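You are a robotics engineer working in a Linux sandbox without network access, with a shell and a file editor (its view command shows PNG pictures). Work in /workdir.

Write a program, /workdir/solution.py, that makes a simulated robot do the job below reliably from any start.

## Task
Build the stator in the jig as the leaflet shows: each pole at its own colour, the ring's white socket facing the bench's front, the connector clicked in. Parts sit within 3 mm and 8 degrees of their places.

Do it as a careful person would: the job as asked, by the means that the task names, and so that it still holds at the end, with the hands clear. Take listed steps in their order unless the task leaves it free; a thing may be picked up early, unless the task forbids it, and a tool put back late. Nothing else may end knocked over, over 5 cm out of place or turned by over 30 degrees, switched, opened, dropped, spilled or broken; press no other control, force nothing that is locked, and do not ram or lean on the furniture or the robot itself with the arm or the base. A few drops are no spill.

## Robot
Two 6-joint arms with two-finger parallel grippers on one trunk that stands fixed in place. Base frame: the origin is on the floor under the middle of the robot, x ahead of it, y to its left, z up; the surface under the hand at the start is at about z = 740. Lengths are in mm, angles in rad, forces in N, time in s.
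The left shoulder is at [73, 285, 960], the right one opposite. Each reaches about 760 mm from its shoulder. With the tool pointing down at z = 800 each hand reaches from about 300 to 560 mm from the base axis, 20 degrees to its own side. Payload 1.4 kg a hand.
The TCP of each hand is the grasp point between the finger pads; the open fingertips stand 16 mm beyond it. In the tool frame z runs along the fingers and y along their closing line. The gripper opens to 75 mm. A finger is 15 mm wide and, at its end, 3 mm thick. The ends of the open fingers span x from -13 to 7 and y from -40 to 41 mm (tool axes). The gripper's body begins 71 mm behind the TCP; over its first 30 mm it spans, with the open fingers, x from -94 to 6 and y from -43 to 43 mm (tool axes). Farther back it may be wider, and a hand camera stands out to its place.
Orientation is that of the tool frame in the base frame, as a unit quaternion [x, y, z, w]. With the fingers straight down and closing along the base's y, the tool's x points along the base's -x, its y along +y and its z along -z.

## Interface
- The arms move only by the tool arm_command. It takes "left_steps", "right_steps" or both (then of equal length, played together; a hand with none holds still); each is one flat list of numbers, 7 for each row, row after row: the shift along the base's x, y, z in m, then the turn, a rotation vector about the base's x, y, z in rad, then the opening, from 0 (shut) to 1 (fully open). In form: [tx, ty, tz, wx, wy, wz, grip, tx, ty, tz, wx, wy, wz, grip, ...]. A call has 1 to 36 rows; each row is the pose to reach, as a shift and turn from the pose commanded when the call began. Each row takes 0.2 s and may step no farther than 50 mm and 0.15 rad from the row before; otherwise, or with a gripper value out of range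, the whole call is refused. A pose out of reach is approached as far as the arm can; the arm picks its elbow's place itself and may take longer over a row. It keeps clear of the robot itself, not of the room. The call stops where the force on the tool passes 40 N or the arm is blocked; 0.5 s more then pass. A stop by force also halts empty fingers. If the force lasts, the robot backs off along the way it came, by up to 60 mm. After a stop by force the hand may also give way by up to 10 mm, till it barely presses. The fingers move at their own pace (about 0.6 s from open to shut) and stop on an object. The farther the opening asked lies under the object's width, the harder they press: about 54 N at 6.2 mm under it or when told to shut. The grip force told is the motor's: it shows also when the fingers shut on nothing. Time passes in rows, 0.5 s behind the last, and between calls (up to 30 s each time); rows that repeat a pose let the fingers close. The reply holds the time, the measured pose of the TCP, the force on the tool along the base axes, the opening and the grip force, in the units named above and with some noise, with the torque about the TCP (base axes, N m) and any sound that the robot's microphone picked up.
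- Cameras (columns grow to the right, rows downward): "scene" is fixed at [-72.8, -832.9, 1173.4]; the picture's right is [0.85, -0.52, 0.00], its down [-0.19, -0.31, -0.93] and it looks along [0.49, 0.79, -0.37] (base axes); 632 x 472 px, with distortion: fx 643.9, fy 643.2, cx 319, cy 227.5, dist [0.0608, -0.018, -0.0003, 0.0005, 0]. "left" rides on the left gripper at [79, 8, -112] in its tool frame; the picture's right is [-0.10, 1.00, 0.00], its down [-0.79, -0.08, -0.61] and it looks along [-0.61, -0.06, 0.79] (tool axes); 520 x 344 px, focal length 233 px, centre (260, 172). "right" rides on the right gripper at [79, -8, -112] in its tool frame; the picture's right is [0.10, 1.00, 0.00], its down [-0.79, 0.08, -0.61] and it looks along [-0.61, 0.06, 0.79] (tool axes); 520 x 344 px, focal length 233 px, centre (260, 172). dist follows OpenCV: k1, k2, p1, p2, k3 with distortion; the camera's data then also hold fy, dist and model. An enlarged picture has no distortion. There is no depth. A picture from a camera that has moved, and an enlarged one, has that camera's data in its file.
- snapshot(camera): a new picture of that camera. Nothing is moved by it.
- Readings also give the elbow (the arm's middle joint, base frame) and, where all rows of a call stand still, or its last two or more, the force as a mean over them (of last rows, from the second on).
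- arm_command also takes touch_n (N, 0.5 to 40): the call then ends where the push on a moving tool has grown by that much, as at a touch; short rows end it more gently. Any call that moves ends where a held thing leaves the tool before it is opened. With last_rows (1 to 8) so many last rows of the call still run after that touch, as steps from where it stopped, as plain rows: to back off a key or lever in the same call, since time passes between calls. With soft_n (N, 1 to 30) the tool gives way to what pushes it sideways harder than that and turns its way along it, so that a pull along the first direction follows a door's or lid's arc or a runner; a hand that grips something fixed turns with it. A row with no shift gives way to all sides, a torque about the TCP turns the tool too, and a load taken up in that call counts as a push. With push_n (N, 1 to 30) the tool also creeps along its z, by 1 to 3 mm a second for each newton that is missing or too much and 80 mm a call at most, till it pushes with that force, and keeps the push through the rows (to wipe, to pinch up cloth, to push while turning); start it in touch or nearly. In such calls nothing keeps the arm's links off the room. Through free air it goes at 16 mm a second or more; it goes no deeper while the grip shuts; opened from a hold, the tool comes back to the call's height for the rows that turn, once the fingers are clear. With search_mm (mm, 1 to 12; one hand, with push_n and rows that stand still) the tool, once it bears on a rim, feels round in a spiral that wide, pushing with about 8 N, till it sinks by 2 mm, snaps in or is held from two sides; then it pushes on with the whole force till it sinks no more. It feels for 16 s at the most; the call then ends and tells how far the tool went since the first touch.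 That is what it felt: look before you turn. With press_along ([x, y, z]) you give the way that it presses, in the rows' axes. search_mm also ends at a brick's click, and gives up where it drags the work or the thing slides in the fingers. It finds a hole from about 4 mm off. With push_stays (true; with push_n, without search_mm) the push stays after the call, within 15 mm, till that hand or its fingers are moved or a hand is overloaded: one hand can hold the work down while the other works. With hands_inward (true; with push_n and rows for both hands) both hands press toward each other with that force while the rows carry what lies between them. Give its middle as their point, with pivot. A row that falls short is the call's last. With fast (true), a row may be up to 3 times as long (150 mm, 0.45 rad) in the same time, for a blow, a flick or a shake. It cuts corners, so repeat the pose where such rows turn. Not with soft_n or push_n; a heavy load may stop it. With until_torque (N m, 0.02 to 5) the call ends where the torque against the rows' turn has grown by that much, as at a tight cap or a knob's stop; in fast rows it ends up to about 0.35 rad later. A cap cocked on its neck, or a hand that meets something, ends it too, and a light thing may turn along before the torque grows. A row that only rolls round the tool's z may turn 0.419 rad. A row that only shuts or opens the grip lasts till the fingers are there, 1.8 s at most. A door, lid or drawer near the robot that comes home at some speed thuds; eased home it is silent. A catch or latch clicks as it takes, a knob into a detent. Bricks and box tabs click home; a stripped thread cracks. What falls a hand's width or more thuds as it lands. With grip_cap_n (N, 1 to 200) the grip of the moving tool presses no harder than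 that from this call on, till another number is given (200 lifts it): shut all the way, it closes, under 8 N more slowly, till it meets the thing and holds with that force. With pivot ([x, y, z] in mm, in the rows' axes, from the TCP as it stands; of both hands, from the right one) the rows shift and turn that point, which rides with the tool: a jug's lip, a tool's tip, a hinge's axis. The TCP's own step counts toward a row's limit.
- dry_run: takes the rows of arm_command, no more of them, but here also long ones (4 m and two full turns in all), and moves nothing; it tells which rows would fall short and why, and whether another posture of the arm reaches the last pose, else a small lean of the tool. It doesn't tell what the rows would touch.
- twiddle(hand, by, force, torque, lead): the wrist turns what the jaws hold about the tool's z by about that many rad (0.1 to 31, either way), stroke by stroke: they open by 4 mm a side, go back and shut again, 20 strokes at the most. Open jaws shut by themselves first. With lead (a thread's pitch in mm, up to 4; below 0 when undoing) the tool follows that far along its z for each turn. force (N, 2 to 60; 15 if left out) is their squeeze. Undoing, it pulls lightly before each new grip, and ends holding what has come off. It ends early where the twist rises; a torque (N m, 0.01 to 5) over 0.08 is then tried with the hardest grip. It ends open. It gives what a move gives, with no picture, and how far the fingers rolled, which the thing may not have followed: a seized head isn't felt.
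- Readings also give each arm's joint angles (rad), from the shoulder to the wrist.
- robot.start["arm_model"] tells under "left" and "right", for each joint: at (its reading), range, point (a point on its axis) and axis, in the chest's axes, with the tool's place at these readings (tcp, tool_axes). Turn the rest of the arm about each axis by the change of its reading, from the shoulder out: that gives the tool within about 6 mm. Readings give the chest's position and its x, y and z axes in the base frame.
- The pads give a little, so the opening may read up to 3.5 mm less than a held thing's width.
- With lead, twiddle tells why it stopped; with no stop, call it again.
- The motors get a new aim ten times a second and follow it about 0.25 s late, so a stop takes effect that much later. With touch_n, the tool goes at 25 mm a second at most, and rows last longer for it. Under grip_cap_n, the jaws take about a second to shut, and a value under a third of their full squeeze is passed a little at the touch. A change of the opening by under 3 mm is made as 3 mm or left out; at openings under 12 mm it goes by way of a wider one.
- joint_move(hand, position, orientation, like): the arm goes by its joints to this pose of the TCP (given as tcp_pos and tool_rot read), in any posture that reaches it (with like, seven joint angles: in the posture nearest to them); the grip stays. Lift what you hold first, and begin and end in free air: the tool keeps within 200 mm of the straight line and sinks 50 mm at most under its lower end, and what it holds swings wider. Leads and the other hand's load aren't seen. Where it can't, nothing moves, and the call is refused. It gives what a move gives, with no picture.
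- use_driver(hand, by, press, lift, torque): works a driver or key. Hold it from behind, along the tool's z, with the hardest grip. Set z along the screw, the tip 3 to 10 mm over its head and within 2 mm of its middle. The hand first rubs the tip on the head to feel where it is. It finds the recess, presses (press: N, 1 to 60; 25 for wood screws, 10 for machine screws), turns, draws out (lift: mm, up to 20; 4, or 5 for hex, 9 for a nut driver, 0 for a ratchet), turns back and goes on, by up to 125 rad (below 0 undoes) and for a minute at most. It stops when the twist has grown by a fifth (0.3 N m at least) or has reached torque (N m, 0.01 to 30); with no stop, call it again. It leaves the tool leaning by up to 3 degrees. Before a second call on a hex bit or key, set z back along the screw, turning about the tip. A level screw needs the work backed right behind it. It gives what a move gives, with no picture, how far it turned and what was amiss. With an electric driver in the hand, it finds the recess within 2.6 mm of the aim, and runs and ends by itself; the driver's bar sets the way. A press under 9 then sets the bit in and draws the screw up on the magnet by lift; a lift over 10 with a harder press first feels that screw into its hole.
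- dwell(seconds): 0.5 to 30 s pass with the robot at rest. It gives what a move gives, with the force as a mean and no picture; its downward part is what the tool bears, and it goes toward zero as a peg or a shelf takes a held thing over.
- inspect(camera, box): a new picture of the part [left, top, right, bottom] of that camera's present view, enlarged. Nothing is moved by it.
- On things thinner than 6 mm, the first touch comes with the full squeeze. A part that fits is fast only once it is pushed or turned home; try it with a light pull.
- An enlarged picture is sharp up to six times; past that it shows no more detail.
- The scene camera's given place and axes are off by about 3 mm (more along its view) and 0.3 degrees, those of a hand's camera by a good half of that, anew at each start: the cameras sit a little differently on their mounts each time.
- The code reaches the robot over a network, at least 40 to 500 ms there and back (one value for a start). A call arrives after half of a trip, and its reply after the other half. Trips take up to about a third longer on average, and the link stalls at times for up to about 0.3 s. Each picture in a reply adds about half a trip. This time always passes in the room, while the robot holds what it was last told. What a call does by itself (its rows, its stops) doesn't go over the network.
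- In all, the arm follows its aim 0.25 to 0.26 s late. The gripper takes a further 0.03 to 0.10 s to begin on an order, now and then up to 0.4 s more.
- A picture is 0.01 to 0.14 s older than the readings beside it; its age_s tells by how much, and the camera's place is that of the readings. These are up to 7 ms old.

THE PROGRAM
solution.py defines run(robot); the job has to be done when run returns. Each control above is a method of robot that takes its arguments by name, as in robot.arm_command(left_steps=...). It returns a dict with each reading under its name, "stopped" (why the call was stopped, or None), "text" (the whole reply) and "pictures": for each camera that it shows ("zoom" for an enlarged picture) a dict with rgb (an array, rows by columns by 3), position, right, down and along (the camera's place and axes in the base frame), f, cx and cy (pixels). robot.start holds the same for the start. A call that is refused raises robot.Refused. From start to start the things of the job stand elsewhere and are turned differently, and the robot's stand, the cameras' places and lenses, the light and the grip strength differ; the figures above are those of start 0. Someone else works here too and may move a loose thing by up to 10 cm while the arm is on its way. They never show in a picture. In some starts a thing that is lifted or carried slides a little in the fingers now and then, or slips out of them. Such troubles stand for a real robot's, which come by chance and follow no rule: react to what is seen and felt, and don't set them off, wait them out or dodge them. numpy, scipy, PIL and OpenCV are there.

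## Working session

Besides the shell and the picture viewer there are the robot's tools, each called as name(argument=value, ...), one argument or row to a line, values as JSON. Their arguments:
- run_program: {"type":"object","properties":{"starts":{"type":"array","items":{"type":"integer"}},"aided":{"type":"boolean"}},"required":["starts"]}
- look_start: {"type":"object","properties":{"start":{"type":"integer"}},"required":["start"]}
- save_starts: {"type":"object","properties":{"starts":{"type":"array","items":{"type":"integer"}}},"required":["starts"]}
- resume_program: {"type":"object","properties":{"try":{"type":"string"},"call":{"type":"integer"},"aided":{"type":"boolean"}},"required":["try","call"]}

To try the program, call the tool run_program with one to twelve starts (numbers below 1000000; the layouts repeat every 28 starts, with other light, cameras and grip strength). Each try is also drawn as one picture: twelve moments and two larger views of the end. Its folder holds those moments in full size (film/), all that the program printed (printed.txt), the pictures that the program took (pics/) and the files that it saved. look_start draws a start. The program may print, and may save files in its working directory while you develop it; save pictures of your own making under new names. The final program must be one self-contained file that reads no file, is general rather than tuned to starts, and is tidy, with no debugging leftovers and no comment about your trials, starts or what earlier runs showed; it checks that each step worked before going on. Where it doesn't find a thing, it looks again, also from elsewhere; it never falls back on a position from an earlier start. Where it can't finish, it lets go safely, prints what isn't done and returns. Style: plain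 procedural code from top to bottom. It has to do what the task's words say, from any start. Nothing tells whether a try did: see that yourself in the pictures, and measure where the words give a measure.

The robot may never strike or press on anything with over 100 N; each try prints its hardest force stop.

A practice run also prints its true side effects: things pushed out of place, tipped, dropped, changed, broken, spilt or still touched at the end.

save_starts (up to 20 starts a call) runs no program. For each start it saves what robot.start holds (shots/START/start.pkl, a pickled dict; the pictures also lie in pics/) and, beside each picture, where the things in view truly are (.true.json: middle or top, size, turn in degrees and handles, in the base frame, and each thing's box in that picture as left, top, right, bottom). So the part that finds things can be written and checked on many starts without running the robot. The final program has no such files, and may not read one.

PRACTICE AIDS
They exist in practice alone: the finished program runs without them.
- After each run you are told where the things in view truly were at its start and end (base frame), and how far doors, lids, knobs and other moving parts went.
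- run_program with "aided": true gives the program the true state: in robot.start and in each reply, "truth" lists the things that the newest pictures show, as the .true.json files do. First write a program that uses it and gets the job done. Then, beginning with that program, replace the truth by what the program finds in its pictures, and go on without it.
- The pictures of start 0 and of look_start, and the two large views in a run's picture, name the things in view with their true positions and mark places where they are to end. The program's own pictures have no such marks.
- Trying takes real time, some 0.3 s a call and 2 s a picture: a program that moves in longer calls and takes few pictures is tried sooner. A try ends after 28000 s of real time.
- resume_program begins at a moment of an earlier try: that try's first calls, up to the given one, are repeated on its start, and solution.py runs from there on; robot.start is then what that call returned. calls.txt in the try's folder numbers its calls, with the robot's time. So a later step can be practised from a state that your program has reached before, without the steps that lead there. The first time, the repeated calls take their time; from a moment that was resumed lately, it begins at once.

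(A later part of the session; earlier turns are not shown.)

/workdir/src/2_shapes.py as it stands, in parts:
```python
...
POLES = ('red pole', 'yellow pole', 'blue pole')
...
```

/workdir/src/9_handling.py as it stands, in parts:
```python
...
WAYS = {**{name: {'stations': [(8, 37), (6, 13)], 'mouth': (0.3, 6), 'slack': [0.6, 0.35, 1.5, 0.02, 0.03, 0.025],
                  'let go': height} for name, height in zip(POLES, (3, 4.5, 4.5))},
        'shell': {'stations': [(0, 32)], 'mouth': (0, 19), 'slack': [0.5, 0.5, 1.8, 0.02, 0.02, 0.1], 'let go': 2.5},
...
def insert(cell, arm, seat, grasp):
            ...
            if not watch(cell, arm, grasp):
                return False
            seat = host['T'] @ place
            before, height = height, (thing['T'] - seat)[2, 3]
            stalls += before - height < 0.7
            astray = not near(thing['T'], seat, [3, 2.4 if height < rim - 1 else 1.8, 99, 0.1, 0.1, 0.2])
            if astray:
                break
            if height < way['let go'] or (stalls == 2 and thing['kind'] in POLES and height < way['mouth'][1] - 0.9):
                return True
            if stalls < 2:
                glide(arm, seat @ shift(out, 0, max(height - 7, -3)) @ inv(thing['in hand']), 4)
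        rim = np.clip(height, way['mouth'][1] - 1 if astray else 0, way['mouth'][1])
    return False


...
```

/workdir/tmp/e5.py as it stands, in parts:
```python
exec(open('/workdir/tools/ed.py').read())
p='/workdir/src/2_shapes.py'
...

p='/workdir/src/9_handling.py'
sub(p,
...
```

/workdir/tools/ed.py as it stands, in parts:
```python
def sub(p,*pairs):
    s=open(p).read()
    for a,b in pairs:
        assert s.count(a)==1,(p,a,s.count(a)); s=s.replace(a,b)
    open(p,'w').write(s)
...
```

```bash
cd /workdir && cat tools/stalls.py; python3 tools/stalls.py '02[45]' red yellow blue | cut -c1-150 | head -170
```

```text
import re,glob,sys
for f in sorted(glob.glob(f'/workdir/runs/{sys.argv[1]}_*/full.txt')):
    kind=None; seq=[]; mode=None
    for l in open(f):
        if l.startswith('PLAN'): kind=l.split()[2]; seq=[]; z=re.findall(r' z \[.*?\] \[(.*?)\]',l); lean=z[0].split()[2] if z else ''
        elif l.startswith('   dip'): mode='D'
        elif l.startswith('   move'): mode='m' if mode in('D','m') else None
        elif l.startswith('   tap'): mode=None
        elif l.startswith('     at') and mode:
            v=[float(x) for x in re.search(r'\[(.*)\]',l).group(1).split()]; seq.append((mode,v))
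        elif l.startswith('SEATED') and seq and kind in sys.argv[2:]:
            ok='True' in l
            if not ok or len(seq)>1 and max(v[2] for m,v in seq[1:])>3.3 or (kind!='red' and seq[-1][1][2]>3.9):
                print(f.split('/')[3].replace('start',''),kind,lean,' '.join(f"{m}({v[0]:.1f},{v[1]:.1f}){v[2]:.1f}" for m,v in seq[:7]),'' if ok else 'FAIL')
            seq=[]
024_12 yellow -0.94 D(0.4,0.1)4.4 
024_12 yellow -0.94 D(-0.7,-1.2)5.9 m(-0.7,-1.1)5.2 m(-1.3,-1.2)5.8 D(0.6,0.5)3.7 
024_12 blue -0.87 m(6.5,5.4)36.9 D(0.3,-0.3)5.8 m(0.7,0.1)1.5 
024_13 red -0.91 m(19.3,-9.4)36.0 m(8.1,1.4)33.4 m(8.1,1.1)13.1 m(0.9,-0.8)8.7 D(0.5,0.3)4.5 m(0.8,0.1)-0.1 
024_13 yellow -0.94 D(0.2,-0.1)4.2 
024_13 blue -0.87 m(6.2,-2.3)36.3 D(0.4,-0.0)4.1 
024_2 yellow -0.91 m(9.0,-2.0)36.0 m(5.5,-0.9)14.5 D(0.4,-0.5)4.2 
024_2 yellow -0.87 m(6.3,2.1)35.5 m(6.6,1.0)12.4 D(0.3,0.5)5.5 m(0.8,-0.5)-0.1 
024_2 yellow -0.94 D(-0.6,-1.5)6.0 m(1.3,1.5)5.2 m(1.7,1.9)5.5 D(-0.1,-0.6)5.8 m(-0.1,-0.2)0.2 
024_2 blue -0.94 m(8.1,-0.9)37.2 m(6.9,3.1)10.5 D(0.3,0.2)6.5 m(0.4,1.3)1.7 
024_2 blue -0.82 m(6.9,1.6)35.7 m(5.5,0.9)12.7 D(-0.0,0.7)5.5 m(-0.7,-1.0)-0.1 
024_29 red -1. m(6.2,-0.2)36.2 m(7.1,-0.3)12.5 D(0.6,-0.2)3.5 m(0.9,1.6)-1.3 
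024_29 yellow -0.94 m(6.8,1.1)37.0 m(5.9,1.0)11.4 D(0.5,0.1)2.3 
024_29 blue -0.94 m(5.3,2.2)35.3 D(0.8,0.7)3.4 
024_3 blue -0.97 m(7.5,0.3)35.6 m(4.6,0.0)11.1 D(-0.8,-0.1)2.8 
024_3 blue -0.94 m(9.5,4.2)36.7 D(0.6,1.6)2.7 FAIL
024_4 yellow -0.97 m(3.8,0.2)37.7 m(7.7,0.8)37.5 m(5.5,0.2)13.8 D(0.6,-0.7)2.1 
024_4 yellow -0.94 D(0.0,0.1)4.4 
024_4 blue -0.97 D(0.1,0.0)4.1 
024_4 blue -0.91 m(5.8,0.0)38.8 m(6.9,0.1)12.2 m(0.9,-0.7)8.3 D(0.8,-0.3)4.3 
024_4 blue -0.94 D(0.8,0.1)4.1 
024_7 red -0.91 m(3.0,-3.2)36.8 D(0.2,0.1)4.3 m(0.8,-0.2)-0.5 
024_7 yellow -0.94 D(0.9,0.1)4.1 
024_7 yellow -0.94 m(11.6,-6.8)34.7 D(1.0,-1.1)5.1 m(-0.4,0.1)-0.1 
024_7 blue -0.91 D(-0.1,1.3)6.4 m(0.2,0.8)5.3 m(0.9,-0.9)3.8 
024_7 blue -0.94 D(-0.2,-2.3)6.8 D(-0.0,-4.3)7.0 D(1.1,-0.8)4.8 
024_7 blue -0.94 D(0.4,0.7)4.2 
025_11 red -0.97 m(7.7,0.4)35.0 m(6.2,-0.8)13.4 D(0.5,0.2)1.3 
025_11 red -0.98 m(10.2,0.6)34.9 m(6.2,0.1)13.5 D(0.6,-0.2)3.2 m(0.7,0.2)-1.0 
025_11 yellow -0.97 D(-0.6,0.8)5.3 m(-0.3,-0.9)3.9 FAIL
025_11 yellow -0.94 m(8.5,0.9)35.3 m(7.3,0.0)12.5 D(0.5,0.1)3.0 
025_11 yellow -0.97 m(6.9,-0.3)35.5 m(5.2,-0.8)13.8 D(0.2,-0.1)4.3 
025_11 yellow -0.97 D(-0.1,-0.2)4.1 
025_11 blue -0.94 m(9.4,-1.9)37.5 D(1.0,-0.4)4.3 
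025_11 blue -0.91 D(0.0,-0.1)4.4 
025_29 red -0.98 m(5.2,0.2)35.5 m(5.0,0.6)12.5 D(-0.0,0.4)4.9 m(-0.6,-0.4)-0.6 
025_29 yellow -0.82 D(0.5,-0.1)4.0 FAIL
025_5 red -1. D(0.2,0.9)4.8 m(0.2,0.8)4.8 m(0.3,0.9)5.0 FAIL
025_5 yellow -0.97 D(0.9,0.2)4.1 FAIL
025_6 yellow -0.77 D(-0.2,0.7)4.2 
025_8 red -0.94 m(8.4,-3.6)33.7 D(-0.6,0.4)6.6 m(-0.5,-0.2)-0.4 
025_8 yellow -0.94 D(0.4,0.2)4.3 
025_8 yellow -0.91 m(8.0,0.6)38.6 m(5.9,-1.5)13.4 D(0.5,-0.3)4.5 m(-0.0,0.0)-0.4 
025_9 yellow -0.97 m(8.8,-3.6)35.4 D(-0.5,-0.7)5.6 m(1.0,0.6)5.8 D(-0.4,-1.5)6.2 m(0.6,0.1)5.8 D(0.8,0.7)6.2 m(0.9,0.8)6.2 
025_9 yellow -0.97 D(0.0,-0.8)7.3 m(2.4,3.4)6.8 D(0.3,0.4)7.5 m(2.6,4.0)7.0 D(0.1,0.4)6.3 m(0.1,0.4)6.3 D(0.9,0.4)7.1 
025_9 yellow -1. D(0.8,0.2)4.2 
```

```bash
cd /workdir && cat tools/ed.py && mkdir -p tmp/src_v5 && cp src/*.py tmp/src_v5/ && python3 - <<'E'
exec(open('tools/ed.py').read())
p='src/9_handling.py'
sub(p,("""                  'let go': height} for name, height in zip(POLES, (3, 4.5, 4.5))},""","""                  'let go': 2.5} for name in POLES},"""),
("""            if height < way['let go'] or (stalls == 2 and thing['kind'] in POLES and height < way['mouth'][1] - 0.9):""",
"""            if height < way['let go'] or (stalls == 2 and thing['kind'] in POLES and height < way['mouth'][1] - 1.3):"""))
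E
./mk.sh; grep -n "let go'" src/9_handling.py
```

```text
def sub(p,*pairs):
    s=open(p).read()
    for a,b in pairs:
        assert s.count(a)==1,(p,a,s.count(a)); s=s.replace(a,b)
    open(p,'w').write(s)
def cut(p,a,b,new):
    s=open(p).read(); i=s.index(a); j=s.index(b,i) if b else len(s); open(p,'w').write(s[:i]+new+s[j:])
7:                  'let go': 2.5} for name in POLES},
8:        'shell': {'stations': [(0, 32)], 'mouth': (0, 19), 'slack': [0.5, 0.5, 1.8, 0.02, 0.02, 0.1], 'let go': 2.5},
9:        'ring': {'stations': [(0, 17)], 'mouth': (0, 4), 'slack': [0.5, 0.5, 1.8, 0.02, 0.02, 0.025], 'let go': 1.8},
10:        'can': {'stations': [(0, 44)], 'mouth': (0, 26), 'slack': [0.5, 0.5, 1.8, 0.018, 0.018, 0.1], 'let go': 3},
12:                      'let go': 1.2}}
154:            if height < way['let go'] or (stalls == 2 and thing['kind'] in POLES and height < way['mouth'][1] - 1.3):
```

run_program(
  starts=[29,5,8,9,28,31,40,35],
)

```text
start 29: the program ran to its end; ended at 866 s after 636 calls; force stops 0; side effects: none; picture: runs/026_start29/film.png
truly, at the start (base frame, mm): red wound pole middle [357.0, -49.0, 753.0], turned 161.0 degrees; yellow wound pole middle [543.0, -77.0, 753.0], turned -169.0 degrees; blue wound pole middle [446.0, -4.0, 753.0], turned -154.0 degrees; red wound pole middle [418.0, -55.0, 753.0], turned 145.0 degrees; yellow wound pole middle [514.0, 68.0, 753.0], turned -38.0 degrees; blue wound pole middle [467.0, -44.0, 753.0], turned -142.0 degrees; red wound pole middle [406.0, 140.0, 753.0], turned 0.0 degrees; yellow wound pole middle [410.0, 65.0, 753.0], turned -172.0 degrees; blue wound pole middle [347.0, 75.0, 753.0], turned -131.0 degrees; stator shell middle [543.0, -214.0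, 751.0], turned -130.0 degrees; bus ring middle [340.0, -355.0, 749.0], turned 70.0 degrees; rotor can middle [419.0, -236.0, 759.0], turned 18.0 degrees; phase connector middle [414.0, -325.0, 744.0], turned 75.0 degrees
truly, at the end (base frame, mm): yellow wound pole middle [429.0, -153.0, 767.0], turned -140.0 degrees; yellow wound pole middle [463.0, -147.0, 767.0], turned -20.0 degrees; red wound pole middle [455.0, -157.0, 767.0], turned -59.0 degrees; yellow wound pole middle [441.0, -120.0, 767.0], turned 99.0 degrees; blue wound pole middle [429.0, -127.0, 767.0], turned 141.0 degrees; stator shell middle [444.0, -141.0, 773.0], turned -131.0 degrees; bus ring middle [443.0, -140.0, 789.0], turned -91.0 degrees; rotor can middle [444.0, -140.0, 785.0], turned -40.0 degrees; phase connector middle [421.0, -140.0, 803.0], turned 89.0 degrees
  !! call 623 ['heard: snap']
The stator is built.
wall 1098 cpu 127 calls 636

start 5: the program ran to its end; ended at 1564 s after 1292 calls; force stops 0; side effects: none; picture: runs/026_start5/film.png
truly, at the start (base frame, mm): red wound pole middle [354.0, -11.0, 753.0], turned 143.0 degrees; yellow wound pole middle [345.0, 38.0, 753.0], turned 57.0 degrees; blue wound pole middle [489.0, -3.0, 753.0], turned -157.0 degrees; red wound pole middle [448.0, 96.0, 753.0], turned 161.0 degrees; yellow wound pole middle [544.0, -18.0, 753.0], turned -171.0 degrees; blue wound pole middle [318.0, 99.0, 753.0], turned -132.0 degrees; red wound pole middle [429.0, 14.0, 753.0], turned 39.0 degrees; yellow wound pole middle [507.0, 90.0, 753.0], turned 29.0 degrees; blue wound pole middle [387.0, 65.0, 753.0], turned -137.0 degrees; stator shell middle [524.0, -440.0, 751.0], turned -8.0 degrees; bus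 ring middle [285.0, -317.0, 749.0], turned -55.0 degrees; rotor can middle [362.0, -78.0, 759.0], turned -172.0 degrees; phase connector middle [408.0, -292.0, 744.0], turned 15.0 degrees; nine-pole stator leaflet middle [711.0, -175.0, 873.0], turned -87.0 degrees
truly, at the end (base frame, mm): yellow wound pole middle [430.0, -102.0, 767.0], turned -140.0 degrees; blue wound pole middle [442.0, -109.0, 767.0], turned -100.0 degrees; stator shell middle [446.0, -90.0, 773.0], turned 21.0 degrees; bus ring middle [446.0, -89.0, 789.0], turned -133.0 degrees; rotor can middle [446.0, -90.0, 785.0], turned 156.0 degrees; phase connector middle [430.0, -102.0, 802.0], turned 117.0 degrees
Not finished: the ring and connector stayed out of place. Not fitted: nothing.
wall 2366 cpu 278 calls 1292

start 8: the program ran to its end; ended at 1024 s after 772 calls; force stops 0; side effects: none; picture: runs/026_start8/film.png
truly, at the start (base frame, mm): red wound pole middle [358.0, 104.0, 753.0], turned 143.0 degrees; yellow wound pole middle [406.0, 53.0, 753.0], turned -180.0 degrees; blue wound pole middle [470.0, 84.0, 753.0], turned -164.0 degrees; red wound pole middle [439.0, 147.0, 753.0], turned -176.0 degrees; yellow wound pole middle [502.0, 151.0, 753.0], turned -68.0 degrees; blue wound pole middle [296.0, 147.0, 753.0], turned 169.0 degrees; red wound pole middle [546.0, 232.0, 753.0], turned -175.0 degrees; yellow wound pole middle [400.0, 106.0, 753.0], turned -177.0 degrees; blue wound pole middle [516.0, 193.0, 753.0], turned -5.0 degrees; stator shell middle [306.0, 0.0, 751.0], turned 131.0 degrees; bus ring middle [296.0, -266.0, 749.0], turned -65.0 degrees; rotor can middle [414.0, -181.0, 759.0], turned 35.0 degrees; nine-pole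 stator leaflet middle [704.0, -33.0, 873.0], turned -107.0 degrees
truly, at the end (base frame, mm): red wound pole middle [424.0, -40.0, 767.0], turned 180.0 degrees; yellow wound pole middle [441.0, -20.0, 767.0], turned 100.0 degrees; blue wound pole middle [429.0, -27.0, 767.0], turned 140.0 degrees; red wound pole middle [455.0, -57.0, 767.0], turned -59.0 degrees; yellow wound pole middle [463.0, -47.0, 767.0], turned -20.0 degrees; blue wound pole middle [441.0, -60.0, 767.0], turned -99.0 degrees; red wound pole middle [455.0, -22.0, 767.0], turned 58.0 degrees; yellow wound pole middle [429.0, -53.0, 767.0], turned -141.0 degrees; blue wound pole middle [464.0, -33.0, 767.0], turned 20.0 degrees; stator shell middle [444.0, -40.0, 773.0], turned 69.0 degrees; bus ring middle [445.0, -39.0, 789.0], turned -91.0 degrees; rotor can middle [445.0, -40.0, 785.0], turned -171.0 degrees; phase connector middle [423.0, -39.0, 803.0], turned -91.0 degrees
  !! call 269 ['stopped in row 13 (right hand): the held thing left the tool; the commanded pose is now the measured one']
  !! call 467 ['stopped in row 8 (left hand): the held thing left the tool; the commanded pose is now the measured one']
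  !! call 759 ['heard: snap']
The stator is built.
wall 1276 cpu 163 calls 772

start 9: the program ran to its end; ended at 1074 s after 715 calls; force stops 0; side effects: none; picture: runs/026_start9/film.png
truly, at the start (base frame, mm): red wound pole middle [363.0, -37.0, 753.0], turned 165.0 degrees; yellow wound pole middle [418.0, 40.0, 753.0], turned -175.0 degrees; blue wound pole middle [549.0, 44.0, 753.0], turned 175.0 degrees; red wound pole middle [481.0, 4.0, 753.0], turned -176.0 degrees; yellow wound pole middle [555.0, -12.0, 753.0], turned 148.0 degrees; blue wound pole middle [418.0, -9.0, 753.0], turned -146.0 degrees; red wound pole middle [551.0, 196.0, 753.0], turned -31.0 degrees; yellow wound pole middle [376.0, 52.0, 753.0], turned 3.0 degrees; blue wound pole middle [496.0, 145.0, 753.0], turned -144.0 degrees; stator shell middle [464.0, -234.0, 751.0], turned -11.0 degrees; bus ring middle [367.0, -355.0, 749.0], turned -145.0 degrees; rotor can middle [589.0, -63.0, 759.0], turned -22.0 degrees; phase connector middle [545.0, -325.0, 754.0], turned -90.0 degrees
truly, at the end (base frame, mm): blue wound pole middle [479.0, -77.0, 767.0], turned 139.0 degrees; stator shell middle [493.0, -91.0, 773.0], turned 52.0 degrees; bus ring middle [493.0, -91.0, 789.0], turned -89.0 degrees; rotor can middle [494.0, -91.0, 785.0], turned -17.0 degrees; phase connector middle [471.0, -91.0, 803.0], turned -88.0 degrees
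  !! call 702 ['heard: snap']
The stator is built.
wall 1342 cpu 140 calls 715

start 28: the program ran to its end; ended at 775 s after 634 calls; force stops 0; side effects: none; picture: runs/026_start28/film.png
truly, at the start (base frame, mm): red wound pole middle [336.0, -44.0, 753.0], turned -153.0 degrees; yellow wound pole middle [537.0, -32.0, 753.0], turned -158.0 degrees; blue wound pole middle [392.0, -54.0, 753.0], turned 45.0 degrees; red wound pole middle [424.0, -6.0, 753.0], turned -121.0 degrees; yellow wound pole middle [495.0, -33.0, 753.0], turned -24.0 degrees; blue wound pole middle [267.0, -2.0, 753.0], turned -157.0 degrees; red wound pole middle [511.0, 107.0, 753.0], turned 165.0 degrees; yellow wound pole middle [307.0, 7.0, 753.0], turned 156.0 degrees; blue wound pole middle [355.0, 59.0, 753.0], turned -150.0 degrees; stator shell middle [268.0, -348.0, 751.0], turned 92.0 degrees; bus ring middle [422.0, -430.0, 749.0], turned -69.0 degrees; rotor can middle [525.0, -169.0, 759.0], turned 154.0 degrees; phase connector middle [439.0, -352.0, 744.0], turned -173.0 degrees; nine-pole stator leaflet middle [726.0, -166.0, 873.0], turned -100.0 degrees
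truly, at the end (base frame, mm): red wound pole middle [424.0, -141.0, 767.0], turned -179.0 degrees; yellow wound pole middle [442.0, -120.0, 767.0], turned 99.0 degrees; blue wound pole middle [441.0, -160.0, 767.0], turned -100.0 degrees; red wound pole middle [455.0, -158.0, 767.0], turned -60.0 degrees; yellow wound pole middle [464.0, -147.0, 767.0], turned -18.0 degrees; blue wound pole middle [429.0, -127.0, 767.0], turned 140.0 degrees; red wound pole middle [455.0, -123.0, 767.0], turned 59.0 degrees; yellow wound pole middle [429.0, -154.0, 767.0], turned -139.0 degrees; blue wound pole middle [463.0, -133.0, 767.0], turned 20.0 degrees; stator shell middle [444.0, -140.0, 773.0], turned -179.0 degrees; bus ring middle [443.0, -141.0, 789.0], turned -92.0 degrees; rotor can middle [444.0, -141.0, 785.0], turned 156.0 degrees; phase connector middle [421.0, -140.0, 803.0], turned 86.0 degrees
  !! call 609 ['heard: snap']
The stator is built.
wall 989 cpu 108 calls 634

start 31: the program ran to its end; ended at 1068 s after 719 calls; force stops 0; side effects: none; picture: runs/026_start31/film.png
truly, at the start (base frame, mm): red wound pole middle [312.0, -35.0, 753.0], turned -168.0 degrees; yellow wound pole middle [577.0, -49.0, 753.0], turned 26.0 degrees; blue wound pole middle [610.0, -12.0, 753.0], turned -161.0 degrees; red wound pole middle [558.0, 38.0, 753.0], turned -178.0 degrees; yellow wound pole middle [502.0, 5.0, 753.0], turned -27.0 degrees; blue wound pole middle [329.0, 62.0, 753.0], turned -99.0 degrees; red wound pole middle [622.0, 172.0, 753.0], turned 136.0 degrees; yellow wound pole middle [542.0, 144.0, 753.0], turned -144.0 degrees; blue wound pole middle [553.0, 94.0, 753.0], turned -70.0 degrees; stator shell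 middle [461.0, -172.0, 751.0], turned 152.0 degrees; bus ring middle [480.0, -329.0, 749.0], turned -60.0 degrees; rotor can middle [368.0, -223.0, 759.0], turned 14.0 degrees; phase connector middle [545.0, -325.0, 754.0], turned -90.0 degrees
truly, at the end (base frame, mm): red wound pole middle [475.0, -90.0, 767.0], turned 179.0 degrees; yellow wound pole middle [491.0, -71.0, 767.0], turned 100.0 degrees; blue wound pole middle [515.0, -83.0, 767.0], turned 21.0 degrees; red wound pole middle [505.0, -72.0, 767.0], turned 61.0 degrees; yellow wound pole middle [514.0, -98.0, 767.0], turned -20.0 degrees; blue wound pole middle [492.0, -111.0, 767.0], turned -101.0 degrees; red wound pole middle [506.0, -108.0, 767.0], turned -60.0 degrees; yellow wound pole middle [479.0, -103.0, 767.0], turned -141.0 degrees; blue wound pole middle [480.0, -78.0, 767.0], turned 139.0 degrees; stator shell middle [496.0, -91.0, 773.0], turned 0.0 degrees; bus ring middle [495.0, -91.0, 789.0], turned -90.0 degrees; rotor can middle [495.0, -90.0, 785.0], turned 160.0 degrees; phase connector middle [473.0, -90.0, 803.0], turned -89.0 degrees
  !! call 706 ['heard: snap']
The stator is built.
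wall 1332 cpu 146 calls 719

start 40: the program ran to its end; ended at 1056 s after 723 calls; force stops 0; side effects: none; picture: runs/026_start40/film.png
truly, at the start (base frame, mm): red wound pole middle [399.0, 80.0, 753.0], turned 34.0 degrees; yellow wound pole middle [553.0, 35.0, 753.0], turned -177.0 degrees; blue wound pole middle [503.0, 70.0, 753.0], turned -161.0 degrees; red wound pole middle [502.0, 150.0, 753.0], turned -141.0 degrees; yellow wound pole middle [585.0, 119.0, 753.0], turned -155.0 degrees; blue wound pole middle [414.0, 36.0, 753.0], turned -160.0 degrees; red wound pole middle [622.0, 85.0, 753.0], turned -101.0 degrees; yellow wound pole middle [389.0, 199.0, 753.0], turned -149.0 degrees; blue wound pole middle [486.0, 224.0, 753.0], turned -132.0 degrees; stator shell middle [233.0, -200.0, 751.0], turned 4.0 degrees; bus ring middle [408.0, -227.0, 749.0], turned -61.0 degrees; rotor can middle [541.0, -111.0, 759.0], turned -80.0 degrees; phase connector middle [529.0, -299.0, 747.0], turned -116.0 degrees
truly, at the end (base frame, mm): red wound pole middle [505.0, -23.0, 767.0], turned 58.0 degrees; yellow wound pole middle [492.0, -20.0, 767.0], turned 99.0 degrees; blue wound pole middle [513.0, -33.0, 767.0], turned 20.0 degrees; red wound pole middle [474.0, -40.0, 767.0], turned -180.0 degrees; yellow wound pole middle [514.0, -47.0, 767.0], turned -18.0 degrees; blue wound pole middle [479.0, -27.0, 767.0], turned 140.0 degrees; red wound pole middle [505.0, -58.0, 767.0], turned -58.0 degrees; yellow wound pole middle [479.0, -53.0, 767.0], turned -141.0 degrees; blue wound pole middle [491.0, -61.0, 767.0], turned -100.0 degrees; stator shell middle [494.0, -41.0, 773.0], turned -86.0 degrees; bus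 ring middle [494.0, -41.0, 789.0], turned -89.0 degrees; rotor can middle [494.0, -41.0, 785.0], turned -70.0 degrees; phase connector middle [472.0, -41.0, 803.0], turned 89.0 degrees
  !! call 710 ['heard: snap']
The stator is built.
wall 1266 cpu 135 calls 723

start 35: the program ran to its end; ended at 1103 s after 653 calls; force stops 0; side effects: none; picture: runs/026_start35/film.png
truly, at the start (base frame, mm): red wound pole middle [444.0, 69.0, 753.0], turned -177.0 degrees; yellow wound pole middle [396.0, 64.0, 753.0], turned 102.0 degrees; blue wound pole middle [632.0, 139.0, 753.0], turned 171.0 degrees; red wound pole middle [583.0, 85.0, 753.0], turned 163.0 degrees; yellow wound pole middle [474.0, 140.0, 753.0], turned 110.0 degrees; blue wound pole middle [444.0, 181.0, 753.0], turned 127.0 degrees; red wound pole middle [567.0, 185.0, 753.0], turned 41.0 degrees; yellow wound pole middle [513.0, 184.0, 753.0], turned 177.0 degrees; blue wound pole middle [565.0, 281.0, 753.0], turned -174.0 degrees; stator shell middle [528.0, -129.0, 751.0], turned 26.0 degrees; bus ring middle [427.0, -273.0, 749.0], turned -74.0 degrees; rotor can middle [578.0, 21.0, 759.0], turned -178.0 degrees; phase connector middle [545.0, -225.0, 754.0], turned -90.0 degrees
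truly, at the end (base frame, mm): yellow wound pole middle [491.0, 30.0, 767.0], turned 100.0 degrees; stator shell middle [495.0, 10.0, 773.0], turned 27.0 degrees; bus ring middle [495.0, 10.0, 789.0], turned -88.0 degrees; rotor can middle [496.0, 10.0, 785.0], turned -179.0 degrees; phase connector middle [473.0, 9.0, 803.0], turned -89.0 degrees
  !! call 639 ['heard: snap']
The stator is built.
wall 1311 cpu 130 calls 653
```

```bash
cd /workdir && cat tools/ov.sh tools/seg.sh; tools/ov.sh 026_5 | cut -c1-190 | tail -70
```

```text
#!/bin/bash
f=$(ls -d /workdir/runs/${1/_/_start} | head -1)/full.txt
grep -E '^(PLAN|INSERT|SEATED|FIND|  !!)' $f | sed -E 's/\. / /g; s/\.\]/]/g; s/ +/ /g; s/\[ /[/g; s/([0-9]{2,})\.[0-9]+/\1/g; s/ pole//; s/ up \[[^]]* 1 ?\]//; s/ q \[.*//' | grep -v 'INSERT.*True' | sed -E 's/(SEATED.*True) released at \[[^ ]+ [^ ]+ ([^ ]+).*/\1 \2/' | cut -c1-${2:-150}
#!/bin/bash
# run, first call, last call
f=$(ls -d /workdir/runs/${1/_/_start}* | head -1)/full.txt
awk -v a=$2 -v b=$3 '{ if (match($0,/ c[0-9]+ /)) { c=substr($0,RSTART+2,RLENGTH-3)+0 } if (c>=a && c<=b) print }' $f | sed -E 's/\. / /g; s/\.\]/]/g; s/ +/ /g; s/\[ /[/g; s/array//; s/\(.in hand., /H/; s/[()]//g' | cut -c1-${4:-150}
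PLAN c228 yellow [504 83 752] left seat [438 -76 754 ] effort 3.58 z [0.25 -0.44 -0.87] [0.49 0.09 -0.87]
SEATED c261 yellow True 0.16
PLAN c261 yellow [540 -24 752] right bench* [392 -16 740] effort 6.92 z [0.44 0.24 -0.87] [0.09 0.49 -0.87]
PLAN c278 yellow [389 -18 751] right seat [461 -102 754 ] effort 1.37 z [0.3 -0.17 -0.94] [0.12 0.32 -0.94]
SEATED c314 yellow True -0.67
PLAN c314 blue [316 90 744] right seat [426 -83 754 ] effort 1.71 z [-0.26 0.23 -0.94] [0.22 0.26 -0.94]
SEATED c365 blue True 1.15
PLAN c365 blue [385 57 752] right seat [461 -89 754 ] effort 2.58 z [0.18 -0.19 -0.97] [-0.09 0.24 -0.97]
SEATED c417 blue True 2.33
PLAN c417 blue [485 -9.14 752] left seat [438 -115 754 ] effort 3.87 z [0.22 -0.53 -0.82] [0.56 -0.1 -0.82]
SEATED c453 blue False released at [-0.37 0.79 -0.32 0.31 -0.41 -0.77] now [-0.83 -3.65 1.85 -0.43 -0.14 0.06]
SEATED c457 blue True 1.85
SEATED c461 red True -1.23
SEATED c462 red True -0.45
SEATED c463 red True -0.61
SEATED c464 yellow True -0.15
SEATED c465 yellow True -0.2
SEATED c466 yellow True -0.35
SEATED c467 blue True -0.51
SEATED c468 blue True 0.1
SEATED c469 blue True 0.54
PLAN c469 shell [521 -445 750] right seat [442 -96 761 ] effort 1.1 z [0.25 -0.07 -0.97] [0.25 0.07 -0.97]
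SEATED c500 shell True -0.54
PLAN c500 ring [280 -318 744 ] right seat [442 -96 780 ] effort 0.46 z [-0.09 -0.01 -1 ] [-0.04 0.08 -1 ]
SEATED c528 ring True 0.06
PLAN c528 can [359 -83 759] right seat [442 -96 766 ] effort 0.53 z [0.09 -0 -1 ] [0.08 -0.04 -1 ]
SEATED c564 can True 2.16
PLAN c564 connector [405 -298 742] up [1 -0.01 -0.01] right seat [420 -95 794] effort 5.35 z [-0.15 0.55 -0.82] [0.82 0 -0.58]
INSERT c742 False
PLAN c750 connector [276 -106 745] up [1 0 -0.01] right seat [423 -93 794] effort 8.23 z [-0.28 0.5 -0.82] [0.81 -0.08 -0.58]
INSERT c929 False
FIND c937 survey
FIND c962 surveyed [('jig', 442, -96, 758), ('red', 452, -78, 767), ('red', 452, -114, 767), ('yel', 462, -103, 767), ('yel', 439, -76, 767), ('blu', 
PLAN c962 connector [283 -106 742] up [1 0 -0] right bench* [267 -47 744 ] effort 11 z [0 -0 -1] [0 0 -1]
PLAN c978 connector [274 -42 746] up [1 -0 -0.01] left seat [423 -98 793] effort 8.76 z [-0.5 -0.29 -0.82] [0.81 0.11 -0.57]
FIND c984 again connector [274 -42 746]
FIND c987 found [266 22 744] [1 -0 0]
PLAN c987 connector [266 22 744] up [1 -0 0] left seat [423 -98 793] effort 11 z [-0.54 -0.18 -0.82] [0.81 0.11 -0.57]
SEATED c1037 connector False released at [0.41 -0.83 0.34 0.71 0.31 0.39] now [0 0 0 0 0 0]
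SEATED c1041 connector False released at [0 0 0 0 0 0] now [0 0 0 0 0 0]
FIND c1041 again connector [423 -99 804]
FIND c1045 found [361 -128 744] [1 -0 0.01]
FIND c1045 survey
FIND c1071 surveyed [('jig', 442, -96, 758), ('red', 452, -78, 767), ('red', 452, -114, 767), ('yel', 462, -103, 767), ('yel', 439, -76, 767), ('blu',
PLAN c1071 connector [361 -129 743 ] up [1 -0 0.02] right seat [423 -99 794] effort 14 z [0.23 -0.52 -0.82] [0.8 0.15 -0.58]
SEATED c1111 connector True 0.02
SEATED c1172 ring True -0.88
SEATED c1173 can True -0.11
SEATED c1174 connector False released at [1.32 8.1 -3.17 0.08 -0.3 10] now [0 0 0 0 0 0]
SEATED c1182 connector False released at [0 0 0 0 0 0] now [0 0 0 0 0 0]
SEATED c1232 ring False released at [1.71 1.16 -0.48 -0.5 0.43 -9.56] now [1.72 1.11 -0.77 -0.36 0.3 -10]
SEATED c1233 can True -0.11
SEATED c1234 connector False released at [-7.53 15 -2.42 1.64 0.87 36] now [0 0 0 0 0 0]
SEATED c1239 ring False released at [1.72 1.11 -0.77 -0.36 0.3 -10] now [1.82 0.7 -0.41 0.13 0.18 -7.24]
SEATED c1240 connector False released at [0.1 -1.58 -0.33 0.49 -0.09 -2.82] now [0 0 0 0 0 0]
SEATED c1249 ring False released at [1.82 0.7 -0.41 0.13 0.18 -7.24] now [1.82 1.17 -0.85 -0.06 0.19 -10]
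SEATED c1250 can True -0.14
SEATED c1251 connector False released at [-0.11 1.64 0.44 -0.18 -0 2.99] now [0 0 0 0 0 0]
SEATED c1256 ring False released at [1.82 1.17 -0.85 -0.06 0.19 -10] now [1.79 0.75 -0.37 0.19 0.22 -10]
SEATED c1257 connector False released at [0.06 -0.22 -0.5 0.25 0.05 0.69] now [0 0 0 0 0 0]
SEATED c1266 ring False released at [1.79 0.75 -0.37 0.19 0.22 -10] now [1.87 1.2 -1.02 0.05 0.21 -10]
SEATED c1267 can True -0.11
SEATED c1268 connector False released at [-0.01 0.23 0.65 -0.14 -0.02 -0.7 ] now [0 0 0 0 0 0]
SEATED c1273 ring False released at [1.87 1.2 -1.02 0.05 0.21 -10] now [1.82 0.72 -0.44 0.23 0.24 -11]
SEATED c1274 connector False released at [0.05 -0.21 -0.59 0.17 0.04 0.83] now [0 0 0 0 0 0]
SEATED c1283 ring False released at [1.82 0.72 -0.44 0.23 0.24 -11] now [1.86 1.21 -0.98 0.04 0.27 -10]
SEATED c1284 can True -0.14
SEATED c1285 connector False released at [-7.16 15 -1.96 0.04 -0.01 37] now [0 0 0 0 0 0]
SEATED c1290 ring False released at [1.86 1.21 -0.98 0.04 0.27 -10] now [1.74 0.77 -0.28 0.25 0.29 -10]
SEATED c1291 connector False released at [-0.03 -0.3 -0.72 0.2 0.04 0.56] now [0 0 0 0 0 0]
```

```bash
cd /workdir && tools/seg.sh 026_5 564 660 140 | grep -v ' jig q' | head -150
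```

```text
SEATED c564 can True released at [0.36 0.05 2.16 0.15 -0.22 -0.16] now [0.25 0.02 -0.11 -0 0.04 -0.11]
PLAN c564 connector [405.66 -298.55 742.53] up [1 -0.01 -0.01] right seat [420.56 -95.65 794.06] effort 5.35 z [-0.15 0.55 -0.82] [0.82 0 -0
 move c565 t=723.7 right rows 23 to [406.62 -308.55 788.63] err [0 -5 12 -8 6 1] [-1.78 -0.18 -1.21] gap 32.1
 #339 connector q=0.88 [-4.35 1.71 1.97 -0.81 0.01 -0.31] 
 move c567 t=726.2 right rows 5 to [403.27 -307.05 769.94] err [0 -1 5 -5 5 0] [-0.65 -0.38 -1.05] gap 32.1
 #340 connector q=0.83 [0.7 -0.04 -0.07 0.05 0.1 -0.04] 
 move c569 t=728.3 right rows 4 to [406.24 -308.02 758.54] err [0 -1 -5 -3 6 -1] [1.61 -1.29 -0.16] gap 32.1
 #341 connector q=0.81 [0.4 -0.03 -0.24 0.06 0.13 0.02] 
 tap c571 miss [1.62 -0.85 0.08 0.34 0.61 0.13] want [4 0 0 5 5 3] got [9 0 0 2 3 6] gap 32.1
 #342 connector q=0.83 [-0.08 -0.43 0.06 0.03 0.09 -0.15] 
 tap c573 miss [-1.79 -1.49 -0.07 0.05 0.74 0.57] want [-6 0 0 4 3 0] got [-4 0 0 2 2 0] gap 32.1
 #343 connector q=0.83 [-0.25 0.47 0.2 0.04 0.1 0.03] 
 move c576 t=735.8 right rows 4 to [404.13 -306.1 769.05] err [-0 4 2 0 -0 0] [-1.29 0.41 -1.37] gap 16.3
 #344 connector q=0.82 [-0.04 0.23 0.04 0 -0 -0 ] H[9.05, 0.03, 22.93]
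 move c579 t=745.2 right rows 37 to [405.91 -95.87 840.13] err [1 2 -4 13 -1 3] [-1.09 0.06 -1.39] gap 16.3
 #345 connector q=0.79 [0.74 0.03 -0.03 0 -0 -0 ] H[8.65, 0.06, 23.55]
 #347 ring q=0.47 [1.18 -0.22 0.07 -0.26 0.02 0.08] 
 at #347 [1.92 -2 27.24 0.15 -0.41 0.45] 
 tap c583 miss [-1.92 2 -0.24 -0.15 0.41 -0.45] want [-4 4 0 -7 6 2] got [-3 2 -2 -3 3 1] gap 16.3
 #348 connector q=0.76 [0.09 0 -0 0 -0 -0 ] H[8.6 , 0.06, 23.62]
 #350 ring q=0.48 [-0.02 -0.02 0.02 -0.08 -0.01 0.06] 
 at #350 [-0.22 -0.07 27.75 -0.02 -0.18 0.01] 
 move c587 t=750.7 right rows 4 to [406.91 -96.46 825.18] err [-2 6 -1 1 -3 1] [-0.31 -0.52 -2.46] gap 16.3
 #351 connector q=0.76 [-0.01 -0 -0 0 -0 -0 ] H[8.61, 0.06, 23.61]
 #353 ring q=0.44 [0.4 0.06 0.02 -0.01 0.05 0.12] 
 at #353 [0.79 0.55 10.46 0.09 -0.21 -0.13] 
 tap c591 miss [-1.69 -1.33 -3.27 -0.39 0.56 0.13] want [0 17 0 -23 0 0] got [0 23 0 -19 0 0] gap 16.3
 #354 connector q=0.70 [0 0 -0 0 -0 -0] H[8.62, 0.06, 23.62]
 #356 ring q=0.46 [0.12 -0.01 0.04 -0.04 -0 -5.17] 
 at #356 [0.61 2.48 4.07 0.25 -0.33 5.03] 
 move c595 t=756.1 right rows 4 to [409.11 -90.02 821.39] err [0 3 -0 -8 -8 -4] [0.4 1.92 -0.47] gap 16.3
 #357 connector q=0.68 [0.01 -0 0 0 -0 -0 ] H[8.61, 0.06, 23.63]
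 #359 ring q=0.38 [0.16 -0.08 -0.06 0.02 0.01 -0.03] 
 at #359 [-0.29 -3.09 6.06 -0.39 0.26 0.68] 
 tap c599 miss [-0.55 2.16 1.16 0.06 0.05 -0.67] want [0 -3 0 5 11 0] got [0 -5 2 0 11 0] gap 16.3
 #360 connector q=0.72 [0.09 -0 0 0 -0 -0 ] H[8.56, 0.06, 23.7 ]
 #362 ring q=0.42 [-0.07 0.03 -0.02 0.01 0.03 0.02] 
 at #362 [-1.75 -2.13 8.88 -0.3 0.75 0.26] 
 tap c603 miss [0.94 1.23 -1.66 -0.04 -0.44 -0.26] want [0 0 0 6 0 0] got [2 0 -2 2 0 0] gap 16.3
 #363 connector q=0.72 [0.05 -0 -0 0 -0 0 ] H[8.53, 0.06, 23.74]
 #365 ring q=0.43 [0.11 -0.01 -0.01 0.01 0 -0.06] 
 at #365 [-1.43 -1.86 8.69 -0.25 0.72 0.37] 
 dip c607 7.7 [0 15 0 -2 1 0]
 #366 connector q=0.69 [-0.04 0 0.03 0 -0 0 ] H[8.53, 0.06, 23.7 ]
 #368 ring q=0.41 [0.13 0.03 0.06 0.01 0.02 -0.08] 
 at #368 [-0.21 -0.16 2.92 0.34 0.28 0.36] 
 move c611 t=766.8 right rows 4 to [411.1 -90.37 817.13] err [2 -7 -1 -14 6 -4] [3.03 2.27 5.41] gap 16.3
 #369 connector q=0.71 [-0.23 0.01 -0 0 -0 0 ] H[8.66, 0.05, 23.51]
 #371 ring q=0.40 [0.13 0.01 -0.04 -0.02 0.04 0.01] 
 at #371 [-2.89 -2.93 3 -0.68 1.12 -0.02] 
 tap c615 miss [1.37 1.87 3.23 0.34 -0.81 0.03] want [0 -16 0 23 0 -8] got [0 -16 0 27 0 -4] gap 16.3
 #372 connector q=0.67 [0.24 -0.01 0.01 0 -0 0 ] H[8.51, 0.06, 23.7 ]
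 #374 ring q=0.41 [-0.06 0.01 0.01 -0 -0.02 -0.1 ] 
 at #374 [-1.19 -0.59 5.75 -0.08 0.72 0.14] 
 dip c619 5.7 [0 9 0 -6 3 0]
 #375 connector q=0.69 [-0.16 0.02 0.01 0 -0 0 ] H[8.59, 0.06, 23.56]
 #377 ring q=0.37 [0.28 -0.01 -0.01 0.01 0 0.04] 
 at #377 [-0.81 0.02 2.94 0.14 0.64 0 ] 
 move c623 t=774.9 right rows 4 to [411.54 -91.48 816.64] err [0 -7 1 -16 9 -3] [2.95 1.13 4.97] gap 16.3
 #378 connector q=0.69 [-0.17 0 -0 0 -0 0 ] H[8.69, 0.05, 23.42]
 #380 ring q=0.40 [0.01 0 -0 -0.03 -0.02 -0.11] 
 at #380 [-2.77 -2.05 2.99 -0.55 1.17 -0.05] 
 tap c627 miss [2.02 1.29 3.23 0.22 -0.86 0.05] want [0 -18 0 27 -3 0] got [-1 -23 0 20 -5 0] gap 16.3
 #381 connector q=0.72 [0.29 -0.01 0.02 0 -0 0 ] H[8.51, 0.07, 23.65]
 #383 ring q=0.46 [-0.13 0.03 -0.01 0.01 0.01 0.01] 
 at #383 [-2.36 -2.75 8.71 -0.78 1.13 0.18] 
 tap c631 miss [1.67 2.06 -2.48 0.44 -0.82 -0.17] want [0 2 0 11 0 -3] got [1 2 0 8 0 -2] gap 16.3
 #384 connector q=0.70 [0.03 -0.01 0 0 -0 -0 ] H[8.49, 0.06, 23.68]
 #386 ring q=0.41 [0.13 -0.01 0.01 0.01 0.01 0.23] 
 at #386 [-0.72 -0.96 6.36 -0.24 0.67 -0.01] 
 dip c635 6.4 [0 12 0 -5 4 0]
 #387 connector q=0.71 [-0.2 0.02 0 0 -0 0 ] H[8.6 , 0.06, 23.51]
 #389 ring q=0.35 [0.23 0.05 0.01 -0.01 -0 -0.23] 
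 at #389 [-0.21 -0.2 2.94 0.03 0.53 0.12] 
 move c639 t=785.7 right rows 4 to [411.73 -89.87 817.53] err [3 -9 1 -18 6 -4] [2.85 2.58 5.89] gap 16.3
 #390 connector q=0.70 [-0.1 -0 -0.01 0 -0 0 ] H[8.66, 0.05, 23.43]
 #392 ring q=0.39 [-0.05 -0 0.02 0 -0.01 -0.02] 
 at #392 [-2.63 -2.52 2.97 -0.61 1.16 0.08] 
 tap c643 miss [2.72 1.35 3.26 0.27 -0.85 -0.08] want [0 -20 0 32 -6 0] got [2 -20 2 28 -5 0] gap 16.3
 #393 connector q=0.69 [0.29 -0.02 0.03 0 -0 0 ] H[8.48, 0.06, 23.66]
 #395 ring q=0.37 [-0.04 0.02 -0.01 0.01 -0 0.13] 
 at #395 [-0.75 -1.12 6.27 -0.25 0.67 0.13] 
 tap c647 miss [0.87 -0.02 -0.06 -0.09 -0.36 -0.12] want [0 -2 0 8 0 15] got [0 -7 0 9 0 16] gap 16.3
 #396 connector q=0.71 [-0.03 0.01 -0 0 -0 0 ] H[8.5 , 0.06, 23.64]
 #398 ring q=0.42 [-0.09 -0.02 -0.01 0.01 0.02 -0.23] 
 at #398 [-0.48 -1.57 7.93 -0.99 0.65 -0.2 ] 
 dip c651 7.9 [0 14 0 -2 2 0]
 #399 connector q=0.73 [0.01 -0.01 0.01 0 -0 0 ] H[8.48, 0.06, 23.64]
 #401 ring q=0.40 [0.31 -0.02 0.02 0.04 0.04 0.1 ] 
 at #401 [0.83 -0.07 2.88 -0.46 0.23 -0.37] 
 move c655 t=796.4 right rows 4 to [411.76 -90.84 816.98] err [0 -8 -1 -11 7 1] [2.9 1.64 5.32] gap 16.3
 #402 connector q=0.71 [-0.23 0.01 -0.01 0 -0 0 ] H[8.62, 0.05, 23.45]
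 #404 ring q=0.42 [0.09 0.04 -0.04 -0.04 -0.01 -0.05] 
 at #404 [-2.11 -2.93 2.96 -0.8 0.97 -0.06] 
 tap c659 miss [-0.52 2.01 3.26 0.46 -0.66 0.07] want [0 -10 0 9 8 -12] got [2 -7 0 7 7 -12] gap 16.3
 #405 connector q=0.66 [0.02 -0 0 0 -0 0 ] H[8.6 , 0.05, 23.46]
 #407 ring q=0.40 [-0.08 0.03 0 0.02 -0.02 0.07] 
 at #407 [-2.5 -1 5.14 -0.05 1.17 0.01] 
```

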